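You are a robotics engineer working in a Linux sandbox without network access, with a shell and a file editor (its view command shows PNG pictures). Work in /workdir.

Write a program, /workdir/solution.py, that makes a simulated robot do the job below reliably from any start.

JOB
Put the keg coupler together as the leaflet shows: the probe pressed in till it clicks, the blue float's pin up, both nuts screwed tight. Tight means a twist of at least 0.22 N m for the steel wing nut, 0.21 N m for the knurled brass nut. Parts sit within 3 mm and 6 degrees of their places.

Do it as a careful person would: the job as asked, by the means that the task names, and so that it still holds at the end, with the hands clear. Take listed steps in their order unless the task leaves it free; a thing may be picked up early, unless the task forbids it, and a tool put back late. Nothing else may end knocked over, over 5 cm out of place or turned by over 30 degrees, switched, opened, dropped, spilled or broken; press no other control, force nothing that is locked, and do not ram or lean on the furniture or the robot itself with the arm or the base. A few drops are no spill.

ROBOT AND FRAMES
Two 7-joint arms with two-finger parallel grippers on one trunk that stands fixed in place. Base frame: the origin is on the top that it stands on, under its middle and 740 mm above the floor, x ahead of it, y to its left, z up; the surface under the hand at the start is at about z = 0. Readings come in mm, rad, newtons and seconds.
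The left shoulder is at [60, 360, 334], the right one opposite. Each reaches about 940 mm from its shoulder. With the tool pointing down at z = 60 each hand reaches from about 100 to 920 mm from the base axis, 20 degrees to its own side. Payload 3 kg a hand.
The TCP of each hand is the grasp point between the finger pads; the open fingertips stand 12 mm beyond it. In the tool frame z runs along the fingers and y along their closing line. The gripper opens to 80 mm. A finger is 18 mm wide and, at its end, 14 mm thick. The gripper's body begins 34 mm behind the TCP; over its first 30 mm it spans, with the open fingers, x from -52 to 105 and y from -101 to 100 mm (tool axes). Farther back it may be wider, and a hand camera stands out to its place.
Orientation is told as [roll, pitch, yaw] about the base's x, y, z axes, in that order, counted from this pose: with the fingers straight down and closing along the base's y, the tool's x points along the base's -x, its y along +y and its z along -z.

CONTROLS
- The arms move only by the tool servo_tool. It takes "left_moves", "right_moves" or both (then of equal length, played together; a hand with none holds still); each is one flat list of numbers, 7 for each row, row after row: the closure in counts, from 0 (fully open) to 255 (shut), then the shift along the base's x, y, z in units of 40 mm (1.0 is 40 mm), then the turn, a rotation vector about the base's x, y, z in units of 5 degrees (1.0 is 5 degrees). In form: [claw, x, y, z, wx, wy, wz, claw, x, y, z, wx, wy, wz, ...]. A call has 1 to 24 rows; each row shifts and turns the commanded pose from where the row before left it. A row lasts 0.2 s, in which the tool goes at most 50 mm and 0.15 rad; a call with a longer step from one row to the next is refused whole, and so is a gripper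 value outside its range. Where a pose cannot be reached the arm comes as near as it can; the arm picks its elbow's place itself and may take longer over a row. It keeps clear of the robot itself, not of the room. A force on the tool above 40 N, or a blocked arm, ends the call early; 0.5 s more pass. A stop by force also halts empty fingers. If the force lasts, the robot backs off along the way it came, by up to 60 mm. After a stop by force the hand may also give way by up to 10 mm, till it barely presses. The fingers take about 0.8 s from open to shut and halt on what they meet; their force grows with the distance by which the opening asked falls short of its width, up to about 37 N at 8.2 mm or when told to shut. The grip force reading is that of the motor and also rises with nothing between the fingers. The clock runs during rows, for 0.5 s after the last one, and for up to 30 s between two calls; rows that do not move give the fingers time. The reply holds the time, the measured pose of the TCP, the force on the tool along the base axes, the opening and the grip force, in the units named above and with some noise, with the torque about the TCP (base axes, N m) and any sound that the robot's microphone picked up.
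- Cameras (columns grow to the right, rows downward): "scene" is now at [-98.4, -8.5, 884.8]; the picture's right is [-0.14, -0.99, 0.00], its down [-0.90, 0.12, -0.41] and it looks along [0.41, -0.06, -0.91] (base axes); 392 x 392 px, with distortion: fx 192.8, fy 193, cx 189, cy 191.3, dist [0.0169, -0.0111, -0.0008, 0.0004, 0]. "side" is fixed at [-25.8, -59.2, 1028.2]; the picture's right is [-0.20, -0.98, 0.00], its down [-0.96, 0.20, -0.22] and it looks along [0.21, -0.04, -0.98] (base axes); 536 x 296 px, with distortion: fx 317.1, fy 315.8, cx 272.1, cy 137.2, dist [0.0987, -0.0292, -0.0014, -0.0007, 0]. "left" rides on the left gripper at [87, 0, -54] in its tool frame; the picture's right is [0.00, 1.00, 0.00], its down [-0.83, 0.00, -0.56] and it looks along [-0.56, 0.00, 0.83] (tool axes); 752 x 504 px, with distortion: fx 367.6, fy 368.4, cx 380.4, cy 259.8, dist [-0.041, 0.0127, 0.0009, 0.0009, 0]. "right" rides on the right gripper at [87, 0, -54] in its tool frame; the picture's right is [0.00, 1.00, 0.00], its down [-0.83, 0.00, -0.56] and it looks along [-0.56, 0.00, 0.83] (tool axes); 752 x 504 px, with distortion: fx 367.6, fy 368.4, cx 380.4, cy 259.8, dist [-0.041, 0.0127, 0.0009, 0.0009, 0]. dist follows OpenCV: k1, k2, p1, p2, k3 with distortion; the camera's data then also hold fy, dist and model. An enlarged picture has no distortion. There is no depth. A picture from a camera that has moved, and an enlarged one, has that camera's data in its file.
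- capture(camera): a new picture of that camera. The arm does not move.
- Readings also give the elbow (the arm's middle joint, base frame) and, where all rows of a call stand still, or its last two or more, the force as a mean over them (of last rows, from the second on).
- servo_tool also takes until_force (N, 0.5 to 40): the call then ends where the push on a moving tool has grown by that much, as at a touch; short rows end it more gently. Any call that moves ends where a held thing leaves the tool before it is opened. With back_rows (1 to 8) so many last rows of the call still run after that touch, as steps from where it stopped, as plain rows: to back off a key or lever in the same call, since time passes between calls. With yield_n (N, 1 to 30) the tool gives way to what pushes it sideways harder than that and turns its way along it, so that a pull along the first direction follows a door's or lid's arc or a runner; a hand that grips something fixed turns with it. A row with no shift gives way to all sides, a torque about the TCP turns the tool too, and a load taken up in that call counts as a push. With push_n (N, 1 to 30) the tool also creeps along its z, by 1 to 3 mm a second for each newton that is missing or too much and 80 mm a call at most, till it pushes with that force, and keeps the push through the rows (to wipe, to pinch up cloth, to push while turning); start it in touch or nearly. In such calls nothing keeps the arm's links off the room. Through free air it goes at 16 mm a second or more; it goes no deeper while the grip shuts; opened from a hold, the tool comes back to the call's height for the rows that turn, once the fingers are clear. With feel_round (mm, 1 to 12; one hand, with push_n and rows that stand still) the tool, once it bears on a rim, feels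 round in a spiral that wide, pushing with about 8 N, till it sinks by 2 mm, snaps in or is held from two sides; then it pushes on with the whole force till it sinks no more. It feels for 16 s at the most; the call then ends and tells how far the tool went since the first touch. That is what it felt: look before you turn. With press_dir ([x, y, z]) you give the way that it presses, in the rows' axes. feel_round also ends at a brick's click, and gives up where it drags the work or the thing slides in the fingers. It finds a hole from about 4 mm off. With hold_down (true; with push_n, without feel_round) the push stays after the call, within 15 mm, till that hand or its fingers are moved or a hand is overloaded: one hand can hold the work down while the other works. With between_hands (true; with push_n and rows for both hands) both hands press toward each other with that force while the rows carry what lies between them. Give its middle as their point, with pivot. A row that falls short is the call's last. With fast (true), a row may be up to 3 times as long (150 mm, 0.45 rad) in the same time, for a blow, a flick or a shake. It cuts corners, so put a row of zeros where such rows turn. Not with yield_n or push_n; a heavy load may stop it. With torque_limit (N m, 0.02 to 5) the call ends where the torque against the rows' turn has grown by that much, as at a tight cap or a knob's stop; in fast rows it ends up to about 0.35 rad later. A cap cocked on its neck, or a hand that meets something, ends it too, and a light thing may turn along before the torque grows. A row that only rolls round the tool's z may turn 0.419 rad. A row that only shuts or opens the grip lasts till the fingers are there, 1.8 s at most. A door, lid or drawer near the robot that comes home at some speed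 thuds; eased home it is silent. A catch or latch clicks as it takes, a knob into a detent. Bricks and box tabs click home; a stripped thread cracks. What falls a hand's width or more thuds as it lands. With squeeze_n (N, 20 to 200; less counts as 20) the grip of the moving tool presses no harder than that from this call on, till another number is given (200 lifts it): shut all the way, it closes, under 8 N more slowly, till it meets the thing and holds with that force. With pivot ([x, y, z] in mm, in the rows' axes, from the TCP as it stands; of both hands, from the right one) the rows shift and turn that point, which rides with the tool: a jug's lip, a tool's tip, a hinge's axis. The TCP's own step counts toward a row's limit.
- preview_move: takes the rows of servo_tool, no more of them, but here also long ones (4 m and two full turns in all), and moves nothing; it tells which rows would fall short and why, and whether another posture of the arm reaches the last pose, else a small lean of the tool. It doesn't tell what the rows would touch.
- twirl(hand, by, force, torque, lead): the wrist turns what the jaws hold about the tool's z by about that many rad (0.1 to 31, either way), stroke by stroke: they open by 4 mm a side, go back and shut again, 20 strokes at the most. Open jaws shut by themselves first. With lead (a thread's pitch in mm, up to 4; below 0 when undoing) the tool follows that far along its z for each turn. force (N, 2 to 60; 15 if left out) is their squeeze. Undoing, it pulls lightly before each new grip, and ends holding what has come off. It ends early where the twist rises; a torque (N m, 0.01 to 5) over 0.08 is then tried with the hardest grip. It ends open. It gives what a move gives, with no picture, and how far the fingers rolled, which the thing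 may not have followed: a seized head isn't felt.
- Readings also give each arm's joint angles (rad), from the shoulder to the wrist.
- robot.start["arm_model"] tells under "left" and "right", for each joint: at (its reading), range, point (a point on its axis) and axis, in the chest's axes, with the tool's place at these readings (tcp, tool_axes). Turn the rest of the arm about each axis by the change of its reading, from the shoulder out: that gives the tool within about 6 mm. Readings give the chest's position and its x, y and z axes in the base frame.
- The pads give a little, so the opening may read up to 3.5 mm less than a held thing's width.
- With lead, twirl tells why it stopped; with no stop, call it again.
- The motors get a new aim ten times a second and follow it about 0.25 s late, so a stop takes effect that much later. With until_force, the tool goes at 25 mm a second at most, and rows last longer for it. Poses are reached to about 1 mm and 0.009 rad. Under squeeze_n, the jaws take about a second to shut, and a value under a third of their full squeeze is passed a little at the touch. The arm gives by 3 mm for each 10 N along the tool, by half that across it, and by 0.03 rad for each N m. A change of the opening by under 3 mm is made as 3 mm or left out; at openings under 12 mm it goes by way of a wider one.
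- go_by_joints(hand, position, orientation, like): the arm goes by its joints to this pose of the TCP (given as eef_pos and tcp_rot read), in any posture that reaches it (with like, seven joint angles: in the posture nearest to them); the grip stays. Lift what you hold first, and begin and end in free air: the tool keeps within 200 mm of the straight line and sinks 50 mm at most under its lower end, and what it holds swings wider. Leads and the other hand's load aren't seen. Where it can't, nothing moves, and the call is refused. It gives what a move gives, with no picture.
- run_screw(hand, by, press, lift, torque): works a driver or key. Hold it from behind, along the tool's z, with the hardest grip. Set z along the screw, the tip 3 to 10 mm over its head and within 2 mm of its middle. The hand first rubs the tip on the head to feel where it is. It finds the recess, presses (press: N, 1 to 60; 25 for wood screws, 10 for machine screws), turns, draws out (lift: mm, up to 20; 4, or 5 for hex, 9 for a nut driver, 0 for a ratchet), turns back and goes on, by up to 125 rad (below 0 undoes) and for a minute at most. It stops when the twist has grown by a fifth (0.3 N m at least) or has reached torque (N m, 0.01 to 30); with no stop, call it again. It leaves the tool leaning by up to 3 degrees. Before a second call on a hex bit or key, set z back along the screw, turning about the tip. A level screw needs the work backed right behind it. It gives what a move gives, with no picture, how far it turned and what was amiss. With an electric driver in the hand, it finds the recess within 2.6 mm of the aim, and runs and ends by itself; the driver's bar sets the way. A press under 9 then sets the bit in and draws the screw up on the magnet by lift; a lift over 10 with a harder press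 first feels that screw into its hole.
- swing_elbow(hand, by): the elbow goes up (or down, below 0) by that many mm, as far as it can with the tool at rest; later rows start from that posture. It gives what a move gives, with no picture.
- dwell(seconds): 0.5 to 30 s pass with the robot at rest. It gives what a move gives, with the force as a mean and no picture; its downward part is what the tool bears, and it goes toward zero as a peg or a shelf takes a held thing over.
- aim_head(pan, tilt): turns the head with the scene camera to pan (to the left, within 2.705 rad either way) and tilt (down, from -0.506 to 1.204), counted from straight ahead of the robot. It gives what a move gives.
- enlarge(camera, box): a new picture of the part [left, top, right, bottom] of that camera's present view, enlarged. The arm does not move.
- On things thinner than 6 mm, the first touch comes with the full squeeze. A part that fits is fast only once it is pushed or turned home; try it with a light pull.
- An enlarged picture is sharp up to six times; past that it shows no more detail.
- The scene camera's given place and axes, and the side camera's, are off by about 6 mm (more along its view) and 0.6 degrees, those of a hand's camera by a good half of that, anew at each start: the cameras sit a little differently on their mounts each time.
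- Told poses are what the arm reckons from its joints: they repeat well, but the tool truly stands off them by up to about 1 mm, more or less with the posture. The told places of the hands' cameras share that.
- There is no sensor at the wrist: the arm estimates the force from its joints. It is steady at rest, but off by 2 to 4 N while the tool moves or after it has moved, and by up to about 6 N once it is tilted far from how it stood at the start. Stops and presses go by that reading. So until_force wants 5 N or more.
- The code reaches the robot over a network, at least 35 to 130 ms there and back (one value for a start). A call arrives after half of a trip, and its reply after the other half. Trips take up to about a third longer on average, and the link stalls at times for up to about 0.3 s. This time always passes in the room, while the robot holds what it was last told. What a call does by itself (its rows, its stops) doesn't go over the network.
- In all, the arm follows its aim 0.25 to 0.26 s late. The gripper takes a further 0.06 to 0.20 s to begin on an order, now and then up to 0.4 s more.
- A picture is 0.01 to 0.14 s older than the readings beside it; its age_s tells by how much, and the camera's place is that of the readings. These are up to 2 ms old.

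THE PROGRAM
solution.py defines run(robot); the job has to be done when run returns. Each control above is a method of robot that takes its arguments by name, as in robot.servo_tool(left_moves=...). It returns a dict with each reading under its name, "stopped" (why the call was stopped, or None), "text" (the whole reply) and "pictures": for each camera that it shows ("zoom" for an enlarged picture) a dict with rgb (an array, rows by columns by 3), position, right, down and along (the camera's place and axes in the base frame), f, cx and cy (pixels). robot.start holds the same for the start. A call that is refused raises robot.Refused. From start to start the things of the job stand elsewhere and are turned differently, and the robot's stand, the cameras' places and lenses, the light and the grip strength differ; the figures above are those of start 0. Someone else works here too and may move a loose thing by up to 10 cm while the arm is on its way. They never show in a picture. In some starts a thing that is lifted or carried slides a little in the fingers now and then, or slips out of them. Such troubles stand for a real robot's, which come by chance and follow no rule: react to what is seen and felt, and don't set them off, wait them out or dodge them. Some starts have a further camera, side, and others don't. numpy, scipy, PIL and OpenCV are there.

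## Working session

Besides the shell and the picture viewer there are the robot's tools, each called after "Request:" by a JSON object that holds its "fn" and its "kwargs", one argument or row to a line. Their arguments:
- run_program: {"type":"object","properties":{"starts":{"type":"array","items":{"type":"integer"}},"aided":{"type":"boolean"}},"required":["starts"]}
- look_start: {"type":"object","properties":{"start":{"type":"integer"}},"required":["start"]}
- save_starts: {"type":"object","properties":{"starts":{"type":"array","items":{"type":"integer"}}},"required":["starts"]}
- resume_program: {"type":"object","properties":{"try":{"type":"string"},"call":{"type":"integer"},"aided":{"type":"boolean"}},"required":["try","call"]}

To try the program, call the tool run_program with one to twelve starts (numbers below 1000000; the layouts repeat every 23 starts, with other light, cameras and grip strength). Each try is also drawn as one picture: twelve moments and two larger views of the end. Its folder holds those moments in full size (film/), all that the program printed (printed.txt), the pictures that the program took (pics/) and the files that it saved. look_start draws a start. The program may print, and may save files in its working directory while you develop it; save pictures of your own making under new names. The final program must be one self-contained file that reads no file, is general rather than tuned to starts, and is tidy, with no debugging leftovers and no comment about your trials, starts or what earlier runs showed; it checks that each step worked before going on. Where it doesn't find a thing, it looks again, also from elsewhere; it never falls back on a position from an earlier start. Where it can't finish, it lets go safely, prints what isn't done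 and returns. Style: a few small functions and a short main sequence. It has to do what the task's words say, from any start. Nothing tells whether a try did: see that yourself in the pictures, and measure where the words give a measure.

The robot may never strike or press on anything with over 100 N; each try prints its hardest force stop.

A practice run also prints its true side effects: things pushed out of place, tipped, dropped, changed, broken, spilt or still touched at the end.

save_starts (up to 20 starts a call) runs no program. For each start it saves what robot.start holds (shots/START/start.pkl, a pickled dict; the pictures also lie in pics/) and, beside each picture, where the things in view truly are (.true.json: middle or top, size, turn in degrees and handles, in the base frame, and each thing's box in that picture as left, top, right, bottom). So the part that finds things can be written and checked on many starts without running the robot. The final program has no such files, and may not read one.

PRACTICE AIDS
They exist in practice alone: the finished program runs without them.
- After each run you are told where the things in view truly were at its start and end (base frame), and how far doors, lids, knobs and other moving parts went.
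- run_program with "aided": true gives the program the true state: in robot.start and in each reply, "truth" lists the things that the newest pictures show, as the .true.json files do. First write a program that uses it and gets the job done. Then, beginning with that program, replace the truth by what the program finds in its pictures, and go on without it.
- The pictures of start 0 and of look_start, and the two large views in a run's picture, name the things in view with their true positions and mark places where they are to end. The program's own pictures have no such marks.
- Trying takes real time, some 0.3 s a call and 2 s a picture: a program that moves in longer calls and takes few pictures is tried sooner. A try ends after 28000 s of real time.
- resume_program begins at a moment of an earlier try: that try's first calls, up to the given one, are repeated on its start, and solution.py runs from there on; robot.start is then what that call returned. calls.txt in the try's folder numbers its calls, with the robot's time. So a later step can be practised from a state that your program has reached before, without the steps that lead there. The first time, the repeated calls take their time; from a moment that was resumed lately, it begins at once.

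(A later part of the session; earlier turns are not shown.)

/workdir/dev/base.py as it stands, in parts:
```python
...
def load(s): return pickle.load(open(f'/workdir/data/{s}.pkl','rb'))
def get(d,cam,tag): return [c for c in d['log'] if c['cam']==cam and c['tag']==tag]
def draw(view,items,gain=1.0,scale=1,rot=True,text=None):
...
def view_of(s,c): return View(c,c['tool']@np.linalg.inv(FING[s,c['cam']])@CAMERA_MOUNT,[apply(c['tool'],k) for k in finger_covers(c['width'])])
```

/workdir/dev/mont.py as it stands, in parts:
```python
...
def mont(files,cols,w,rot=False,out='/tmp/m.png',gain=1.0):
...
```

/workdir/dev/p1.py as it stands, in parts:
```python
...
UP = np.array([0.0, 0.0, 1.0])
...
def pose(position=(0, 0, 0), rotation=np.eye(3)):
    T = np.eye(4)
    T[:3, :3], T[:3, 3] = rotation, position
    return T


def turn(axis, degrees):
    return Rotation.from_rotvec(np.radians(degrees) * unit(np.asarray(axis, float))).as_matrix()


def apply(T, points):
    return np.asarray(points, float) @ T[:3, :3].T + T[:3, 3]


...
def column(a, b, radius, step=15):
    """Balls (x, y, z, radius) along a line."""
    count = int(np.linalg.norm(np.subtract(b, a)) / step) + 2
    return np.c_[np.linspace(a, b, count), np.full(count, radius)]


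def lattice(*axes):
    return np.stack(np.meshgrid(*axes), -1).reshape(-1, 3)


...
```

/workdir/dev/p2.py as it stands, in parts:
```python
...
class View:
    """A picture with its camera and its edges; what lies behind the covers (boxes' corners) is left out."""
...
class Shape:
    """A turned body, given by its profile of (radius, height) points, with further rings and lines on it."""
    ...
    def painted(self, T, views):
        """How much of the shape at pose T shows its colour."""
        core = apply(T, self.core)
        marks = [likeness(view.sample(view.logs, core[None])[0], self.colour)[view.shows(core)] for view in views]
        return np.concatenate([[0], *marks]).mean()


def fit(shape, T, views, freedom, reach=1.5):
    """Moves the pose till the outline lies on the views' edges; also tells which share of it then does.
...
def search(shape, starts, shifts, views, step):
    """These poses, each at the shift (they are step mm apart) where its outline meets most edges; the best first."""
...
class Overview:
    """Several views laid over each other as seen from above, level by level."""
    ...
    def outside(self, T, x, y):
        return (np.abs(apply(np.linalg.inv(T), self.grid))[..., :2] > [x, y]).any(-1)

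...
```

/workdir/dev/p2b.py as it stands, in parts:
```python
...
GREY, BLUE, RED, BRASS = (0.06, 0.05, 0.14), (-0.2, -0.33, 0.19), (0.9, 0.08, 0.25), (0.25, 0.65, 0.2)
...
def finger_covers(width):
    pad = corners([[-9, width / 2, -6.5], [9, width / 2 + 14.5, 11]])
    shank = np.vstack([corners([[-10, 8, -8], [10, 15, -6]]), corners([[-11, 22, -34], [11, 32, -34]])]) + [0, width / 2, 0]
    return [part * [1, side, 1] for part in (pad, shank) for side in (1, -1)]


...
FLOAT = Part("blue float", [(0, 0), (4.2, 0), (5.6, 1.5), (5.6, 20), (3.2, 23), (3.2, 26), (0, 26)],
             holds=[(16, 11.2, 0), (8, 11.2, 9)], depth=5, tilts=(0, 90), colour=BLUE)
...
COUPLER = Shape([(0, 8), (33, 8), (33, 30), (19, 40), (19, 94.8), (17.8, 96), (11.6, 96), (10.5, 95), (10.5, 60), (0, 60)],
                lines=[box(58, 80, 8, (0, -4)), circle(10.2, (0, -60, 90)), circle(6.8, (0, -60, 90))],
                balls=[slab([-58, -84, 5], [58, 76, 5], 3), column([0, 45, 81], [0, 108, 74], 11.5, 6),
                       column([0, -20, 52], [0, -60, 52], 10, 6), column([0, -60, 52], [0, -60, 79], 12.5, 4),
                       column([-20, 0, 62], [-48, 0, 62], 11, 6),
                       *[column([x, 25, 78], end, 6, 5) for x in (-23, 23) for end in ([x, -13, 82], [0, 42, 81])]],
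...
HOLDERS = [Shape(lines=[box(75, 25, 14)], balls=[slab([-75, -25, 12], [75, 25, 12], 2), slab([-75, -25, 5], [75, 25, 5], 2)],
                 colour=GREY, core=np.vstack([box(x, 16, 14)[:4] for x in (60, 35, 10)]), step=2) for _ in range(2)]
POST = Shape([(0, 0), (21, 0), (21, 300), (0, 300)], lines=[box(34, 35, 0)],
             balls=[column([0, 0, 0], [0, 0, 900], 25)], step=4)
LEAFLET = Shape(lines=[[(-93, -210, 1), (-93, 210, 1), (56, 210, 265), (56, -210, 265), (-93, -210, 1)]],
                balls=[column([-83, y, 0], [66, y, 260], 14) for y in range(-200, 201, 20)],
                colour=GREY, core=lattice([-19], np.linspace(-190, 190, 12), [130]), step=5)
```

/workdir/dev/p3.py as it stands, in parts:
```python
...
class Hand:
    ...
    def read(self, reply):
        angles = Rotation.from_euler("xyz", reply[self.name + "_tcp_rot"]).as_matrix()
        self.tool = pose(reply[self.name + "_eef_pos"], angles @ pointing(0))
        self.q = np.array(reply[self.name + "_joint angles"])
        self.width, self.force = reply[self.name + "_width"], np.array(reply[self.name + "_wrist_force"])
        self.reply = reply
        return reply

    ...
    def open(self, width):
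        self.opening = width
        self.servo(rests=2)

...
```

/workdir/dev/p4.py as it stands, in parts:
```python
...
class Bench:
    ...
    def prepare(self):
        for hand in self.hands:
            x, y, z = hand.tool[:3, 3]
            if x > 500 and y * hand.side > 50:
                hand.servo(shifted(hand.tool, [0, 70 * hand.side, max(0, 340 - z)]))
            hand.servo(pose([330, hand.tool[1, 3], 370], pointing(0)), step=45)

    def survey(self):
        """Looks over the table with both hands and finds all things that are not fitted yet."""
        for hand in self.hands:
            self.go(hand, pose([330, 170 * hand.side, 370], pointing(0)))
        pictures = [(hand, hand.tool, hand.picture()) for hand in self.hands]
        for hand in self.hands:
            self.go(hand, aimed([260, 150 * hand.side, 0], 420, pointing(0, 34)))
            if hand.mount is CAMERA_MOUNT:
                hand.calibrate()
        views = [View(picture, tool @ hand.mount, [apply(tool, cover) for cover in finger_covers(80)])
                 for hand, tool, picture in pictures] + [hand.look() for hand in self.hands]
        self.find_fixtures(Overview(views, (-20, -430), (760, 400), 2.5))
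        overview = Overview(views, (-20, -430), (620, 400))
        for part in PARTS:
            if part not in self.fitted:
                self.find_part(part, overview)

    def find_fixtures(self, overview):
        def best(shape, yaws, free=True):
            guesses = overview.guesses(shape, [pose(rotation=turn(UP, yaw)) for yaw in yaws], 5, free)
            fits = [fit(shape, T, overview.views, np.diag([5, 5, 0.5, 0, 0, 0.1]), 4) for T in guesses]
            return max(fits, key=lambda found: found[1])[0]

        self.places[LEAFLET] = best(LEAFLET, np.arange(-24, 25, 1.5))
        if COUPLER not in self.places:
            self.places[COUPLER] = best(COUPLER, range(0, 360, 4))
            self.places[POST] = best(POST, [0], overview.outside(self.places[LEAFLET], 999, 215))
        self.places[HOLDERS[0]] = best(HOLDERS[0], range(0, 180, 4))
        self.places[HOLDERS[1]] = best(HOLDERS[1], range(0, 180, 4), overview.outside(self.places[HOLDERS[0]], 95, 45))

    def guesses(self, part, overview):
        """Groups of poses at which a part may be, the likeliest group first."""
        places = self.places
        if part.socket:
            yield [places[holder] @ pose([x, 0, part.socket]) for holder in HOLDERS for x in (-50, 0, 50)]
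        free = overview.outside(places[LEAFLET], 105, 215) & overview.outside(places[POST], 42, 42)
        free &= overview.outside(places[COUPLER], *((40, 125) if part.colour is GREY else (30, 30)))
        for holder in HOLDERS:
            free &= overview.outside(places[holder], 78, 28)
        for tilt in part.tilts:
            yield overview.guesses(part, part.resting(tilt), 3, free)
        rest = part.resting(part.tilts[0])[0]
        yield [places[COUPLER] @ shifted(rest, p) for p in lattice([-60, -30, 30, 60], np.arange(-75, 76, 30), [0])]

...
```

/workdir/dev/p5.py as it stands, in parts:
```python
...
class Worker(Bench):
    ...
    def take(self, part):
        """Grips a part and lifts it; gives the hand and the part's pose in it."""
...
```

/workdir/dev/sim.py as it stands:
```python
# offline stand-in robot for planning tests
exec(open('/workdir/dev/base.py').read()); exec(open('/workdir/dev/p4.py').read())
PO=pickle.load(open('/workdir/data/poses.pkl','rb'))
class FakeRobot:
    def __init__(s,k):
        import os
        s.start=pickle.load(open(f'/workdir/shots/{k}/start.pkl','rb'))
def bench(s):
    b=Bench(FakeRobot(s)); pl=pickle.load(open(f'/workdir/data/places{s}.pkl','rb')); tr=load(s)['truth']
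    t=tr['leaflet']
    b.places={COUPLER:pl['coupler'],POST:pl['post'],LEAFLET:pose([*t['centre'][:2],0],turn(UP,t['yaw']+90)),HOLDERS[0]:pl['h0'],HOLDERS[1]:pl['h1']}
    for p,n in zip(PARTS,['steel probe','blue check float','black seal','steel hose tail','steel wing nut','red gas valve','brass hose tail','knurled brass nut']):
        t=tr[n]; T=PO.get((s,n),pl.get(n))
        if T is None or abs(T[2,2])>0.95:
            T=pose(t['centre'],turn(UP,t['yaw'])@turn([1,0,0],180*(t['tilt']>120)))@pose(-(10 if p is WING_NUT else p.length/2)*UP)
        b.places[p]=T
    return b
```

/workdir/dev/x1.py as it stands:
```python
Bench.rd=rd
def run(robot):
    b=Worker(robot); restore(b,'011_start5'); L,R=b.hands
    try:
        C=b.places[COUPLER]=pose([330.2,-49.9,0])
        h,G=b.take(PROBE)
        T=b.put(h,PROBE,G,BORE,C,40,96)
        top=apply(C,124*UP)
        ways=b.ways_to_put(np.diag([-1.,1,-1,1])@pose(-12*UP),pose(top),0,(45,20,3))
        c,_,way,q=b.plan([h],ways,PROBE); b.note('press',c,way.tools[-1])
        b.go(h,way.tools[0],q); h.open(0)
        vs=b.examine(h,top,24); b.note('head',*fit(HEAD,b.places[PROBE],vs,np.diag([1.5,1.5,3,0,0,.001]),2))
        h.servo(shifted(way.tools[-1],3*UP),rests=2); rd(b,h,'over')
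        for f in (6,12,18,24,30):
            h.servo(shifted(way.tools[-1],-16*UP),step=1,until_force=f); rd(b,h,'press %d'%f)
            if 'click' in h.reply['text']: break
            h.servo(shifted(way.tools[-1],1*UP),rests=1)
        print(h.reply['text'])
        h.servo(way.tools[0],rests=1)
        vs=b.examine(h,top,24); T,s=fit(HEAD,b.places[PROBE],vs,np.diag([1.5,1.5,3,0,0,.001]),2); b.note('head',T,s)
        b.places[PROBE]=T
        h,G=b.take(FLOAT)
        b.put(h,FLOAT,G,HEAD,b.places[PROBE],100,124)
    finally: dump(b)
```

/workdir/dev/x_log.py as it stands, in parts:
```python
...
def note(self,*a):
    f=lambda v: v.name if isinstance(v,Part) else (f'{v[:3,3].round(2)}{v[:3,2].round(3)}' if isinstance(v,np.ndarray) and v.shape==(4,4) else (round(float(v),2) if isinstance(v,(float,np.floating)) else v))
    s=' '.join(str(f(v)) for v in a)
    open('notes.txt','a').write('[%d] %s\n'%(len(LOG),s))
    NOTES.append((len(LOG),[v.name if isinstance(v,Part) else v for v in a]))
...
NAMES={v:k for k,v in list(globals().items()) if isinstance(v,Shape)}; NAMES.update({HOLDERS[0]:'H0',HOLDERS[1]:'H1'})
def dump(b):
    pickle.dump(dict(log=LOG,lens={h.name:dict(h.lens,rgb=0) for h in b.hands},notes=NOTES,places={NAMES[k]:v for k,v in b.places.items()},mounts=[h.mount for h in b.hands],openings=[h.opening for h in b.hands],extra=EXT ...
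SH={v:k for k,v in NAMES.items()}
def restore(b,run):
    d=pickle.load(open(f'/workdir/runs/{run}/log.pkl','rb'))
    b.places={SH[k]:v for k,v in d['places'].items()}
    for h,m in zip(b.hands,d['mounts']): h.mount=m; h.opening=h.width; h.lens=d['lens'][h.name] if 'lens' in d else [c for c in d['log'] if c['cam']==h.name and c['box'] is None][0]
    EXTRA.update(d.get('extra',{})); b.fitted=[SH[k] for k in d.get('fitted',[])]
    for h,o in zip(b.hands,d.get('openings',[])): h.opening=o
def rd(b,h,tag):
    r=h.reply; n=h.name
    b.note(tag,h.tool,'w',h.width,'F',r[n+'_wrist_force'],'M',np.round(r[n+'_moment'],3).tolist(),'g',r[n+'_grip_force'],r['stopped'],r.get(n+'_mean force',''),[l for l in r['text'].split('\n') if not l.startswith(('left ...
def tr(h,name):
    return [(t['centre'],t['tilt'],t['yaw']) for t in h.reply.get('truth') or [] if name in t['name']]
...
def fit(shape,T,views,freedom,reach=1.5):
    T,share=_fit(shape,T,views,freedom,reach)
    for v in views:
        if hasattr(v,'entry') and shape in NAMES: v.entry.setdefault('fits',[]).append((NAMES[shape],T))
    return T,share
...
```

View /tmp/m.png

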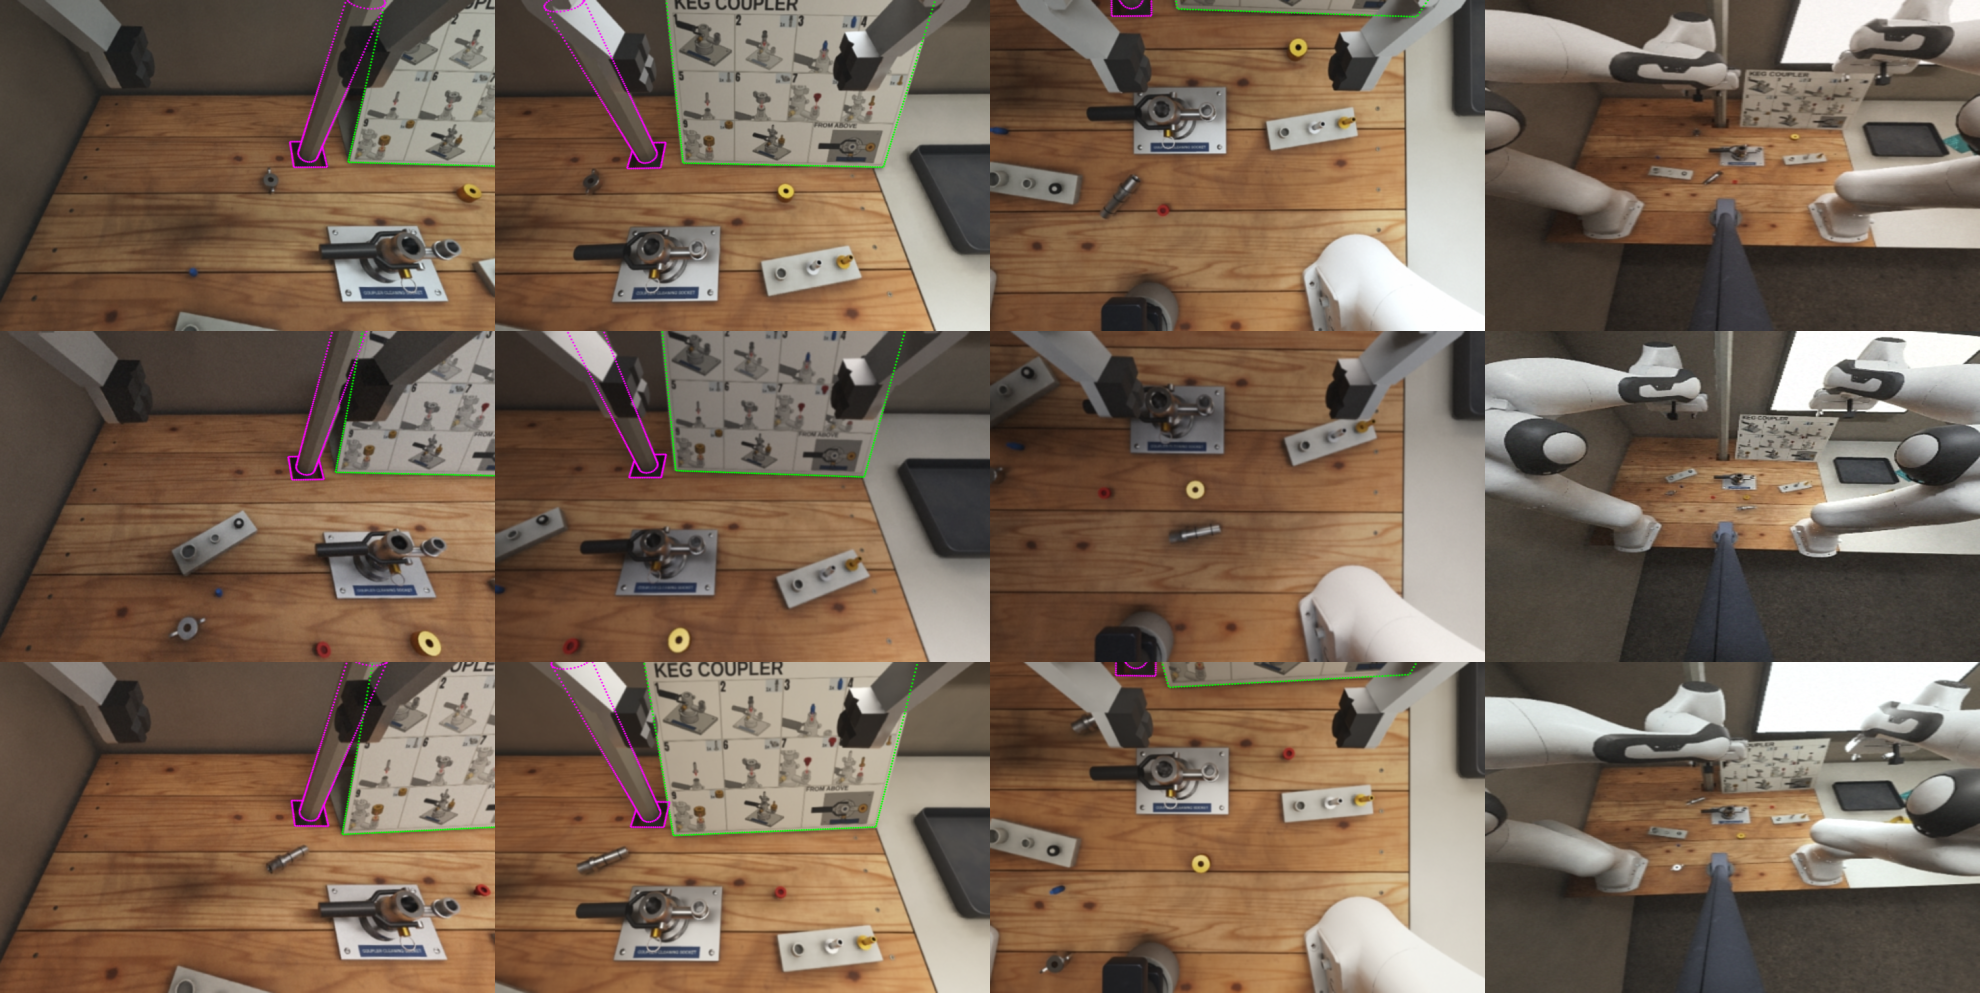

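```bash
cd /workdir/dev && cat > /tmp/f.py <<'E'
exec(open('/workdir/dev/sim.py').read())
for s in map(int,sys.argv[1:]):
    d=load(s); b=bench(s); true=dict(b.places); b.places={}; t=time.time()
    views=[view_of(s,get(d,cam,tag)[0]) for tag in ('down','ahead') for cam in ('left','right')]
    out=[]
    for n,shape,yaws in (('leaf',LEAFLET,range(-24,25,2)),('post',POST,[0])):
        starts=[pose([560,0,0],turn(UP,y)) for y in yaws]
        starts=search(shape,starts,lattice(np.arange(-150,151,6),np.arange(-400,401,6),[0]),views,6)[:4]
        fits=[fit(shape,T,views,np.diag([5,5,0.5,0,0,0.1]),4) for T in starts]
        out.append('%s %s '%(n,true[shape][:2,3].round())+' '.join('%s %.2f'%((T-true[shape])[:2,3].round(),sh) for T,sh in fits))
    print(s,round(time.time()-t,1),*out,flush=True)
E
export OMP_NUM_THREADS=1; (python3 /tmp/f.py 0 2 4 6 8 10 12 14 16 18 20 22 > /tmp/a.txt 2>&1 &  python3 /tmp/f.py 1 3 5 7 9 11 13 15 17 19 21 > /tmp/b.txt 2>&1; wait); sort -n /tmp/a.txt /tmp/b.txt
```

```text
0 9.0 leaf [ 541. -266.] [-0. -3.] 0.64 [0. 1.] 0.49 [-2.  1.] 0.59 [-3. -9.] 0.38 post [549.  30.] [-0.  0.] 0.52
1 8.6 leaf [ 526. -237.] [-1.  1.] 0.60 [-1.  1.] 0.57 [2. 2.] 0.47 [ 21. 429.] 0.48 post [549.  32.] [-0.  0.] 0.46
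2 8.4 leaf [ 550. -249.] [-2.  1.] 0.69 [-4.  0.] 0.58 [-8. -8.] 0.42 [-2.  1.] 0.58 post [549.  28.] [0. 3.] 0.47
3 8.1 leaf [ 564. -250.] [-4.  1.] 0.60 [-0.  2.] 0.52 [1. 2.] 0.60 [-9. -6.] 0.34 post [549.  30.] [0. 0.] 0.46
4 7.6 leaf [ 595. -263.] [-1.  1.] 0.73 [-4.  1.] 0.61 [  6. 415.] 0.65 [-1.  1.] 0.47 post [600.  31.] [-1. -3.] 0.48
5 9.1 leaf [ 612. -263.] [-1.  2.] 0.75 [-1.  2.] 0.74 [-1.  2.] 0.75 [2. 0.] 0.41 post [549.  31.] [-0.  0.] 0.54
6 7.6 leaf [ 566. -248.] [-2. -1.] 0.73 [-1.  1.] 0.70 [-1.  1.] 0.70 [-6. -4.] 0.33 post [549.  31.] [ 0. -4.] 0.49
7 7.2 leaf [ 602. -258.] [-0.  2.] 0.73 [-0.  2.] 0.73 [-1.  2.] 0.53 [-54. 409.] 0.44 post [550.  31.] [-0.  0.] 0.54
8 8.1 leaf [ 593. -257.] [-1.  1.] 0.57 [-0.  2.] 0.73 [0. 2.] 0.58 [-1.  4.] 0.45 post [549.  28.] [0. 3.] 0.52
9 7.0 leaf [ 603. -251.] [-2.  1.] 0.66 [-2.  1.] 0.66 [ -6. 416.] 0.59 [-1.  1.] 0.56 post [599.  29.] [-2.  1.] 0.46
10 6.3 leaf [ 549. -259.] [-2.  2.] 0.72 [-2.  2.] 0.72 [-2.  3.] 0.46 [-7. -2.] 0.44 post [549.  32.] [-0.  0.] 0.50
11 8.2 leaf [ 528. -256.] [-2.  1.] 0.67 [-2.  1.] 0.67 [-1. -6.] 0.44 [0. 2.] 0.46 post [550.  31.] [-0.  0.] 0.51
12 6.4 leaf [ 594. -251.] [0. 2.] 0.60 [-3.  2.] 0.59 [-46.  72.] 0.50 [2. 2.] 0.49 post [550.  28.] [-0. -0.] 0.49
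13 7.8 leaf [ 670. -246.] [-69. 405.] 0.60 [1. 3.] 0.73 [-72. 405.] 0.52 [1. 3.] 0.73 post [599.  32.] [-0.  0.] 0.52
14 6.3 leaf [ 586. -259.] [-1.  1.] 0.64 [-1.  1.] 0.64 [-1.  2.] 0.54 [-5. -9.] 0.36 post [550.  28.] [-1.  3.] 0.44
15 6.9 leaf [ 558. -243.] [-2. -1.] 0.66 [-2. -0.] 0.63 [-11. 309.] 0.51 [-9. -7.] 0.38 post [550.  31.] [-0.  0.] 0.49
16 7.0 leaf [ 596. -237.] [-2.  2.] 0.64 [-2.  2.] 0.64 [-4.  2.] 0.57 [ 0. -1.] 0.35 post [549.  28.] [1. 2.] 0.43
17 6.3 leaf [ 603. -253.] [-5. -1.] 0.72 [-5. -1.] 0.72 [-0.  2.] 0.47 [-55. 403.] 0.49 post [549.  28.] [ 0. -0.] 0.46
18 6.3 leaf [ 599. -235.] [-1. -1.] 0.72 [-1.  0.] 0.73 [-1.  1.] 0.43 [2. 2.] 0.50 post [550.  28.] [ 0. -0.] 0.49
19 6.7 leaf [ 598. -240.] [0. 2.] 0.66 [0. 2.] 0.66 [2. 1.] 0.53 [  9. 310.] 0.49 post [549.  29.] [0. 2.] 0.49
20 6.2 leaf [ 609. -237.] [-1. -2.] 0.71 [-1.  2.] 0.76 [-2.  2.] 0.57 [-61.  33.] 0.45 post [549.  31.] [-0.  0.] 0.52
21 6.4 leaf [ 585. -264.] [-1.  1.] 0.60 [-38. 410.] 0.48 [-1.  1.] 0.60 [-1.  2.] 0.56 post [550.  30.] [-0.  0.] 0.51
22 6.2 leaf [ 643. -248.] [-47.  52.] 0.52 [-46.  27.] 0.57 [-1. -1.] 0.59 [1. 3.] 0.54 post [598.  29.] [-3.  1.] 0.46
```

```bash
cd /workdir/dev && python3 - <<'E'
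s=open('p4.py').read()
a=s.index('    def find_fixtures'); b=s.index('    def guesses(self, part')
s=s[:a]+'''    def find_fixtures(self, overview):
        def settle(shape, guesses):
            fits = [fit(shape, T, overview.views, np.diag([5, 5, 0.5, 0, 0, 0.1]), 4) for T in guesses]
            self.places[shape] = max(fits, key=lambda found: found[1] * shape.painted(found[0], overview.views) ** 0.5)[0]

        def rests(yaws, x=0):
            return [pose([x, 0, 0], turn(UP, yaw)) for yaw in yaws]

        behind = lattice(np.arange(-150, 151, 7), np.arange(-400, 401, 7), [0])
        settle(LEAFLET, search(LEAFLET, rests(range(-24, 25, 2), 560), behind, overview.views[:2], 7)[:8])
        if COUPLER not in self.places:
            settle(POST, search(POST, rests([0], 560), behind, overview.views[:2], 7))
            settle(COUPLER, overview.guesses(COUPLER, rests(range(0, 360, 4)), 5))
        free = True
        for holder in HOLDERS:
            settle(holder, overview.guesses(holder, rests(range(0, 180, 4)), 5, free))
            free = overview.outside(self.places[holder], 95, 45)

'''+s[b:]
s=s.replace('''        self.find_fixtures(Overview(views, (-20, -430), (760, 400), 2.5))
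        overview = Overview(views, (-20, -430), (620, 400))
''','''        self.find_fixtures(Overview(views, (-20, -430), (620, 400), 2.5))
        overview = Overview(views, (-20, -430), (620, 400))
''')
open('p4.py','w').write(s)
s=open('p2b.py').read()
s=s.replace('''LEAFLET = Shape(lines=[[(-93, -210, 1), (-93, 210, 1), (56, 210, 265), (56, -210, 265), (-93, -210, 1)]],''','''LEAFLET = Shape(lines=[[(56, -210, 265), (-93, -210, 1), (-93, 210, 1), (56, 210, 265)]],''')
s=s.replace("core=lattice([-19], np.linspace(-190, 190, 12), [130])","core=lattice([-82], np.linspace(-190, 190, 12), [20])")
s=s.replace("balls=[column([0, 0, 0], [0, 0, 900], 25)], step=4)","balls=[column([0, 0, 0], [0, 0, 900], 25)], colour=GREY, step=4)")
open('p2b.py','w').write(s)
E
cat > /tmp/f.py <<'E'
exec(open('/workdir/dev/sim.py').read())
_fit=fit; F=[]
def fit(shape,T,views,*a):
    T,sh=_fit(shape,T,views,*a); F.append((shape,T,sh*shape.painted(T,views)**0.5)); return T,sh
for s in map(int,sys.argv[1:]):
    d=load(s); b=bench(s); true=dict(b.places); b.places={}; t=time.time(); F.clear()
    views=[view_of(s,get(d,cam,tag)[0]) for tag in ('ahead','down') for cam in ('left','right')]
    b.find_fixtures(Overview(views,(-20,-430),(620,400),2.5))
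    out=[]
    for n,k in (('leaf',LEAFLET),('post',POST),('cou',COUPLER),('h',HOLDERS[0]),('h',HOLDERS[1])):
        err=lambda T: min(np.abs(T-true[j])[:2,3].max() for j in (HOLDERS if n=='h' else [k]))
        out.append('%s %.0f %.2f/%.2f'%(n,err(b.places[k]),max([0]+[sc for sh,T,sc in F if sh is k and err(T)<8]),max([0]+[sc for sh,T,sc in F if sh is k and err(T)>=12])))
    print(s,round(time.time()-t,1),*out,flush=True)
E
cat > par <<'E'
#!/bin/bash
export OMP_NUM_THREADS=1; (python3 $1 0 2 4 6 8 10 12 14 16 18 20 22 > /tmp/a.txt 2>&1 &  python3 $1 1 3 5 7 9 11 13 15 17 19 21 > /tmp/b.txt 2>&1; wait); sort -n -s /tmp/a.txt /tmp/b.txt
E
chmod +x par; ./par /tmp/f.py
```

```text
0 8.5 leaf 5 0.53/0.20 post 3 0.41/0.00 cou 0 0.48/0.18 h 0 0.73/0.54 h 0 0.70/0.54
1 8.0 leaf 1 0.56/0.12 post 3 0.31/0.00 cou 0 0.57/0.18 h 0 0.81/0.65 h 0 0.80/0.65
2 7.6 leaf 3 0.61/0.28 post 0 0.44/0.00 cou 0 0.54/0.15 h 0 0.83/0.67 h 0 0.75/0.53
3 7.2 leaf 1 0.54/0.39 post 3 0.29/0.00 cou 0 0.55/0.17 h 0 0.85/0.47 h 0 0.59/0.47
4 6.7 leaf 3 0.68/0.30 post 3 0.39/0.00 cou 0 0.53/0.27 h 0 0.86/0.60 h 0 0.80/0.57
5 5.6 leaf 2 0.67/0.23 post 3 0.43/0.00 cou 0 0.54/0.30 h 0 0.87/0.67 h 0 0.81/0.48
6 5.5 leaf 2 0.63/0.35 post 4 0.40/0.00 cou 0 0.56/0.26 h 0 0.79/0.57 h 0 0.69/0.40
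7 5.9 leaf 2 0.67/0.18 post 3 0.41/0.00 cou 0 0.50/0.34 h 0 0.78/0.61 h 0 0.75/0.53
8 6.1 leaf 2 0.67/0.19 post 0 0.47/0.00 cou 0 0.52/0.33 h 0 0.83/0.61 h 0 0.81/0.60
9 5.5 leaf 2 0.59/0.05 post 1 0.33/0.00 cou 0 0.52/0.30 h 0 0.81/0.00 h 0 0.76/0.49
10 6.4 leaf 6 0.51/0.26 post 3 0.43/0.00 cou 0 0.51/0.20 h 0 0.83/0.63 h 0 0.76/0.59
11 7.7 leaf 2 0.54/0.21 post 3 0.33/0.00 cou 0 0.54/0.15 h 0 0.83/0.65 h 0 0.75/0.65
12 8.4 leaf 1 0.56/0.13 post 0 0.37/0.00 cou 0 0.55/0.27 h 0 0.86/0.60 h 0 0.77/0.58
13 6.8 leaf 3 0.67/0.27 post 3 0.41/0.00 cou 0 0.51/0.16 h 0 0.80/0.46 h 0 0.67/0.46
14 5.5 leaf 1 0.56/0.22 post 0 0.44/0.00 cou 0 0.45/0.19 h 0 0.70/0.61 h 0 0.67/0.61
15 6.0 leaf 3 0.60/0.31 post 3 0.39/0.00 cou 0 0.53/0.18 h 0 0.80/0.62 h 0 0.79/0.62
16 5.4 leaf 3 0.57/0.16 post 0 0.36/0.00 cou 0 0.52/0.31 h 0 0.80/0.60 h 0 0.77/0.54
17 5.8 leaf 5 0.65/0.14 post 0 0.38/0.00 cou 0 0.47/0.26 h 0 0.65/0.45 h 0 0.55/0.37
18 7.1 leaf 1 0.62/0.13 post 0 0.38/0.00 cou 0 0.58/0.31 h 0 0.88/0.67 h 0 0.78/0.51
19 5.5 leaf 2 0.59/0.17 post 1 0.34/0.00 cou 0 0.56/0.23 h 0 0.76/0.55 h 0 0.70/0.55
20 7.0 leaf 2 0.63/0.12 post 4 0.35/0.00 cou 0 0.56/0.31 h 0 0.83/0.60 h 0 0.80/0.60
21 5.8 leaf 3 0.54/0.20 post 3 0.38/0.00 cou 0 0.49/0.21 h 0 0.78/0.58 h 0 0.64/0.49
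22 5.5 leaf 4 0.52/0.16 post 0 0.42/0.00 cou 0 0.51/0.19 h 0 0.79/0.64 h 0 0.77/0.64
```

```bash
cd /workdir/dev && python3 - <<'E'
s=open('x_log.py').read()
s=s.replace("""def restore(b,run):
    d=pickle.load(open(f'/workdir/runs/{run}/log.pkl','rb'))""","""def mark(b,name):
    import copy
    pickle.dump(dict(lens={h.name:dict(h.lens,rgb=0) for h in b.hands},places={NAMES[k]:v for k,v in b.places.items()},mounts=[h.mount for h in b.hands],openings=[h.opening for h in b.hands],extra=EXTRA,fitted=[NAMES[k] for k in b.fitted]),open(name+'.pkl','wb'))
    note(None,'MARK',name,max(h.reply['time_s'] for h in b.hands))
def restore(b,run,name='log'):
    d=pickle.load(open(f'/workdir/runs/{run}/{name}.pkl','rb'))""")
s=s.replace("""r['stopped'],r.get(n+'_mean force',''),[l for l in r['text'].split('\\n') if not l.startswith(('left','right','time_s','chest','head'))] or '')""","""(r['stopped'] or '')[:75].replace('the force on the tool changed by as much as was asked','touch'),[l for l in r['text'].split('\\n') if not l.startswith(('left','right','time_s','chest','head','stopped'))] or '')""")
open('x_log.py','w').write(s)
s=open('x1.py').read()
s=s.replace("; restore(b,'011_start5')","").replace("C=b.places[COUPLER]=pose([330.2,-49.9,0])","b.prepare(); b.survey(); mark(b,'survey'); C=b.places[COUPLER]=pose([330.2,-49.9,0])")
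s=s.replace("        h,G=b.take(FLOAT)","        mark(b,'probe'); h,G=b.take(FLOAT)")
open('x1.py','w').write(s)
E
./mk x_log.py x1.py
```

```text
(no output)
```

Request:
{"fn": "run_program", "kwargs": {
  "starts": [5]
}}

```text
start 5: the program crashed; ended at 161 s after 94 calls; force stops 0; side effects: none; picture: runs/017_start5/film.png
truly, at the start (base frame, mm): blue check float middle [313.0, 250.0, 13.0], turned -28.0 degrees; black seal middle [216.0, 144.0, 28.0], turned 81.0 degrees; steel hose tail middle [314.0, -280.0, 43.0], turned 99.0 degrees; red gas valve middle [178.0, -29.0, 10.0], turned 103.0 degrees; brass hose tail middle [322.0, -329.0, 39.0], turned 99.0 degrees; steel probe middle [200.0, 46.0, 13.0], turned -145.0 degrees; steel wing nut middle [476.0, 119.0, 10.0], turned 5.0 degrees; knurled brass nut middle [450.0, -256.0, 10.0], turned 63.0 degrees; leaflet middle [612.0, -263.0, 133.0], turned -92.0 degrees; beer parts holder middle [224.0, 193.0, 16.0], turned -99.0 degrees; gas parts holder middle [314.0, -280.0, 17.0], turned -81.0 degrees; black linen tray middle [440.0, -660.0, 18.0], turned -90.0 degrees
truly, at the end (base frame, mm): blue check float middle [313.0, 250.0, 13.0], turned -28.0 degrees; black seal middle [216.0, 144.0, 28.0], turned 81.0 degrees; steel hose tail middle [314.0, -280.0, 43.0], turned 99.0 degrees; red gas valve middle [178.0, -29.0, 10.0], turned 103.0 degrees; brass hose tail middle [322.0, -329.0, 39.0], turned 99.0 degrees; steel probe middle [330.0, -50.0, 82.0], turned -35.0 degrees; steel wing nut middle [476.0, 119.0, 10.0], turned 5.0 degrees; knurled brass nut middle [450.0, -256.0, 10.0], turned 63.0 degrees; beer parts holder middle [224.0, 193.0, 16.0],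 turned -99.0 degrees
time_s: 133.5
left_eef_pos: [330.2, -49.3, 139.3]
left_tcp_rot: [-0.002, 0.002, -2.618]
left_wrist_force: [-0.6, 0.2, 0.6]
left_moment: [0.0, 0.02, -0.09]
left_width: 0.0
left_grip_force: 23.8
left_joint angles: [0.735, 0.169, 0.246, 2.431, -0.084, 0.548, -1.571]
left_elbow: [145.0, 256.1, 632.0]
right_eef_pos: [260.6, -360.5, 459.5]
right_tcp_rot: [-0.002, 0.0, 0.784]
right_wrist_force: [-1.3, -0.1, 0.1]
right_moment: [0.15, -0.12, -0.01]
right_width: 80.0
right_grip_force: 0.1
right_joint angles: [0.518, -1.225, -0.251, 2.594, -0.243, 1.758, -0.398]
right_elbow: [-163.9, -512.0, 516.1]
left joints allow a turn about the tool's z of: [2.094, -3.665]
chest position: [0.0, 0.0, 334.0]
chest axes: [[1.0, 0.0, 0.0], [0.0, 1.0, 0.0], [0.0, 0.0, 1.0]]
head pan, tilt: [0.021, 1.148]
Traceback (most recent call last):
  File "solution.py", line 968, in run
    mark(b,'probe'); h,G=b.take(FLOAT)
                         ~~~~~~^^^^^^^
  File "solution.py", line 821, in take
    raise Trouble("the %s is not where it was" % part.name)
<run_path>.Trouble: the blue float is not where it was
```

```bash
cd /workdir/dev && cat ../runs/017_start5/notes.txt; python3 - <<'E'
import pickle
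print(len(pickle.load(open('/workdir/runs/017_start5/log.pkl','rb'))['log']))
E
```

```text
[9] find steel probe [168.25  73.9   10.48][ 0.75 -0.66  0.06] 0.47 0.6
[10] find blue float [313.08 250.95   0.  ][0. 0. 1.] 0.52 0.47
[11] find black seal [216.58 144.72  25.06][0. 0. 1.] 0.7 0.52
[12] find steel hose tail [ 314.48 -278.82   21.32][0. 0. 1.] 0.52 0.73
[13] find steel wing nut [476.47 119.6    0.02][0. 0. 1.] 0.55 0.57
[14] find red valve [177.84 -28.09   0.01][0. 0. 1.] 0.69 0.72
[15] find brass hose tail [ 322.36 -327.84   21.31][0. 0. 1.] 0.58 0.52
[16] find knurled brass nut [ 450.14 -255.17   -0.01][0. 0. 1.] 0.62 0.63
[16] MARK survey 13.6
[16] take steel probe left 7.29 [223.63  25.75  17.97][-0.13  0.11 -0.98] 36.6 0
[18] hover steel probe [168.25  73.9   10.48][ 0.75 -0.66  0.06] [168.2   73.35   9.08][ 0.75 -0.66  0.08] 0.47
[18] down [223.7  25.2  17.7][-0.12  0.11 -0.99] w 36.8 F [0.8, -0.2, 1.2] M [-0.03, 0.17, 0.02] g 0.0  
[18] shut [223.7  25.1  17.7][-0.12  0.11 -0.99] w 21.8 F [0.9, -0.2, 1.1] M [-0.03, 0.18, 0.02] g 29.7  
[18] lifted [229.6  19.5  84.5][-0.12  0.1  -0.99] w 21.8 F [-0.4, 0.5, 0.0] M [-0.06, -0.01, -0.15] g 30.1  
[18] grip [71.19 -0.43 20.37][-0.97  0.   -0.24]
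[19] held [71.45 -0.88 19.29][-0.97  0.01 -0.23] 0.58
[19] put steel probe 2.41 0.0 [331.41 -51.43 116.99][-0.63  0.74 -0.23] [ 1.05  0.94 -0.15  1.2   0.16  2.35 -3.14]
[19] route left 3 0.96
[20] held [71.53 -0.75 19.28][-0.97  0.01 -0.23] 0.73
[20] aim [331.42 -51.44 114.06][-0.63  0.74 -0.23]
[20] entry [331.  -51.9 174. ][-0.63  0.74 -0.23] w 21.8 F [2.3, -0.4, 0.0] M [0.0, 0.0, 0.02] g 29.4  
[21] low [331.8 -51.9 115.3][-0.62  0.75 -0.23] w 21.8 F [1.1, -2.1, 1.5] M [0.1, 0.17, -0.16] g 30.4 stopped in row 7 (left hand): the force on the tool changed by as much as w 
[21] foot [330.86 -50.04  41.24][-0. -0.  1.]
[24] after [331.38 -51.38  41.59][-0.    0.01  1.  ] 0.48
[24] press 0.69 [330.2 -49.9 139. ][ 0.  0. -1.]
[24] route left 3 0.19
[26] head [330.06 -49.83  41.61][0. 0. 1.] 0.43
[26] over [330.  -50.1 141.9][ 0.  0. -1.] w 0.0 F [0.5, 0.5, 2.1] M [-0.05, 0.0, 0.0] g 23.7  
[26] press 6 [330.2 -50.6 137.6][ 0.  0. -1.] w 0.0 F [0.1, -0.1, 3.0] M [0.09, -0.09, 0.07] g 23.1 stopped in row 7 (left hand): the force on the tool changed by as much as w 
[26] press 12 [330.6 -49.6 137.7][ 0.   -0.01 -1.  ] w 0.0 F [0.4, -0.6, 3.7] M [0.12, 0.05, 0.01] g 22.6 stopped in row 8 (left hand): the force on the tool changed by as much as w 
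[26] press 18 [330.1 -50.2 137.6][-0.  0. -1.] w 0.0 F [0.7, -1.0, 3.5] M [0.15, -0.01, 0.12] g 23.8 stopped in row 11 (left hand): the force on the tool changed by as much as  
[26] press 24 [330.2 -49.8 136.3][-0.  0. -1.] w 0.0 F [0.1, 0.1, 3.3] M [0.01, 0.05, 0.08] g 23.4 stopped in row 13 (left hand): the force on the tool changed by as much as  ['heard: snap']
[26] press 30 [330.2 -50.  136.4][ 0.   -0.01 -1.  ] w 0.0 F [-0.4, 0.0, 2.8] M [0.03, -0.02, 0.05] g 22.7 stopped in row 16 (left hand): the force on the tool changed by as much as  
[28] head [329.94 -49.94  40.42][0. 0. 1.] 0.41
[28] MARK probe 140.8
[28] take blue float right 1.62 [313.08 250.95  21.  ][ 0.  0. -1.] 25.2 0
[28] route left 2 0.06
[28] route right 2 0.12
[30] hover blue float [313.08 250.95   0.  ][0. 0. 1.] [312.8  250.18   0.01][0. 0. 1.] 0.32
30
```

```bash
cd /workdir/dev && cat > show.py <<'E'
# show.py run idx...  : montage of logged pictures with noted poses
exec(open('/workdir/dev/base.py').read())
import glob
run=glob.glob('/workdir/runs/%s*'%sys.argv[1])[0]; d=pickle.load(open(run+'/log.pkl','rb'))
def V(c): return View(c,c['tool']@c['mount'],[apply(c['tool'],k) for k in finger_covers(c['width'])])
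raw='r' in sys.argv
idx=[int(a) for a in sys.argv[2:] if a!='r'] or range(len(d['log']))
ims=[]
for i in idx:
    c=d['log'][i]; best={}
    for n,T,*sh in c.get('fits',[]):
        if n not in best or not sh or sh[0]>=best[n][1]: best[n]=(T,sh[0] if sh else 0)
    items=[(globals()[n],T) for n,(T,_) in best.items() if n in globals() and not raw]
    ims.append(draw(V(c),items,1.3,text=str(i)))
mont(ims,min(len(ims),3 if len(ims)<=9 else 4),660 if len(ims)<=9 else 495)
E
sed -i "s/append((NAMES\[shape\],T))/append((NAMES[shape],T,share))/; s/\[:75\].replace('the force on the tool changed by as much as was asked','touch')/.replace('the force on the tool changed by as much as was asked','touch').replace('stopped in ','').split(';')[0]/" x_log.py; python3 show.py 017 20 21 22 23 26 27 28 29 9 r; grep -n "enlarge\|capture" ../runs/017_start5/calls.txt | tr '\n' ' '
```

```text
6:6 9.6 s capture 7:7 9.7 s capture 9:9 11.5 s enlarge 10:10 11.7 s enlarge 12:12 13.7 s enlarge 13:13 13.9 s enlarge 14:14 14.5 s capture 15:15 14.7 s capture 16:16 30.6 s enlarge 17:17 32.5 s enlarge 18:18 33.2 s enlarge 19:19 34.7 s enlarge 20:20 40.3 s enlarge 21:21 41.7 s enlarge 22:22 43.2 s enlarge 23:23 44.4 s enlarge 28:28 52.1 s enlarge 30:30 54.5 s enlarge 38:38 66.3 s enlarge 44:44 77.7 s enlarge 47:47 80.0 s enlarge 51:51 87.1 s enlarge 55:55 91.3 s enlarge 57:57 94.4 s enlarge 64:64 106.1 s enlarge 66:66 109.2 s enlarge 80:80 134.9 s enlarge 82:82 137.9 s enlarge 91:91 154.7 s enlarge 93:93 157.8 s enlarge 
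```

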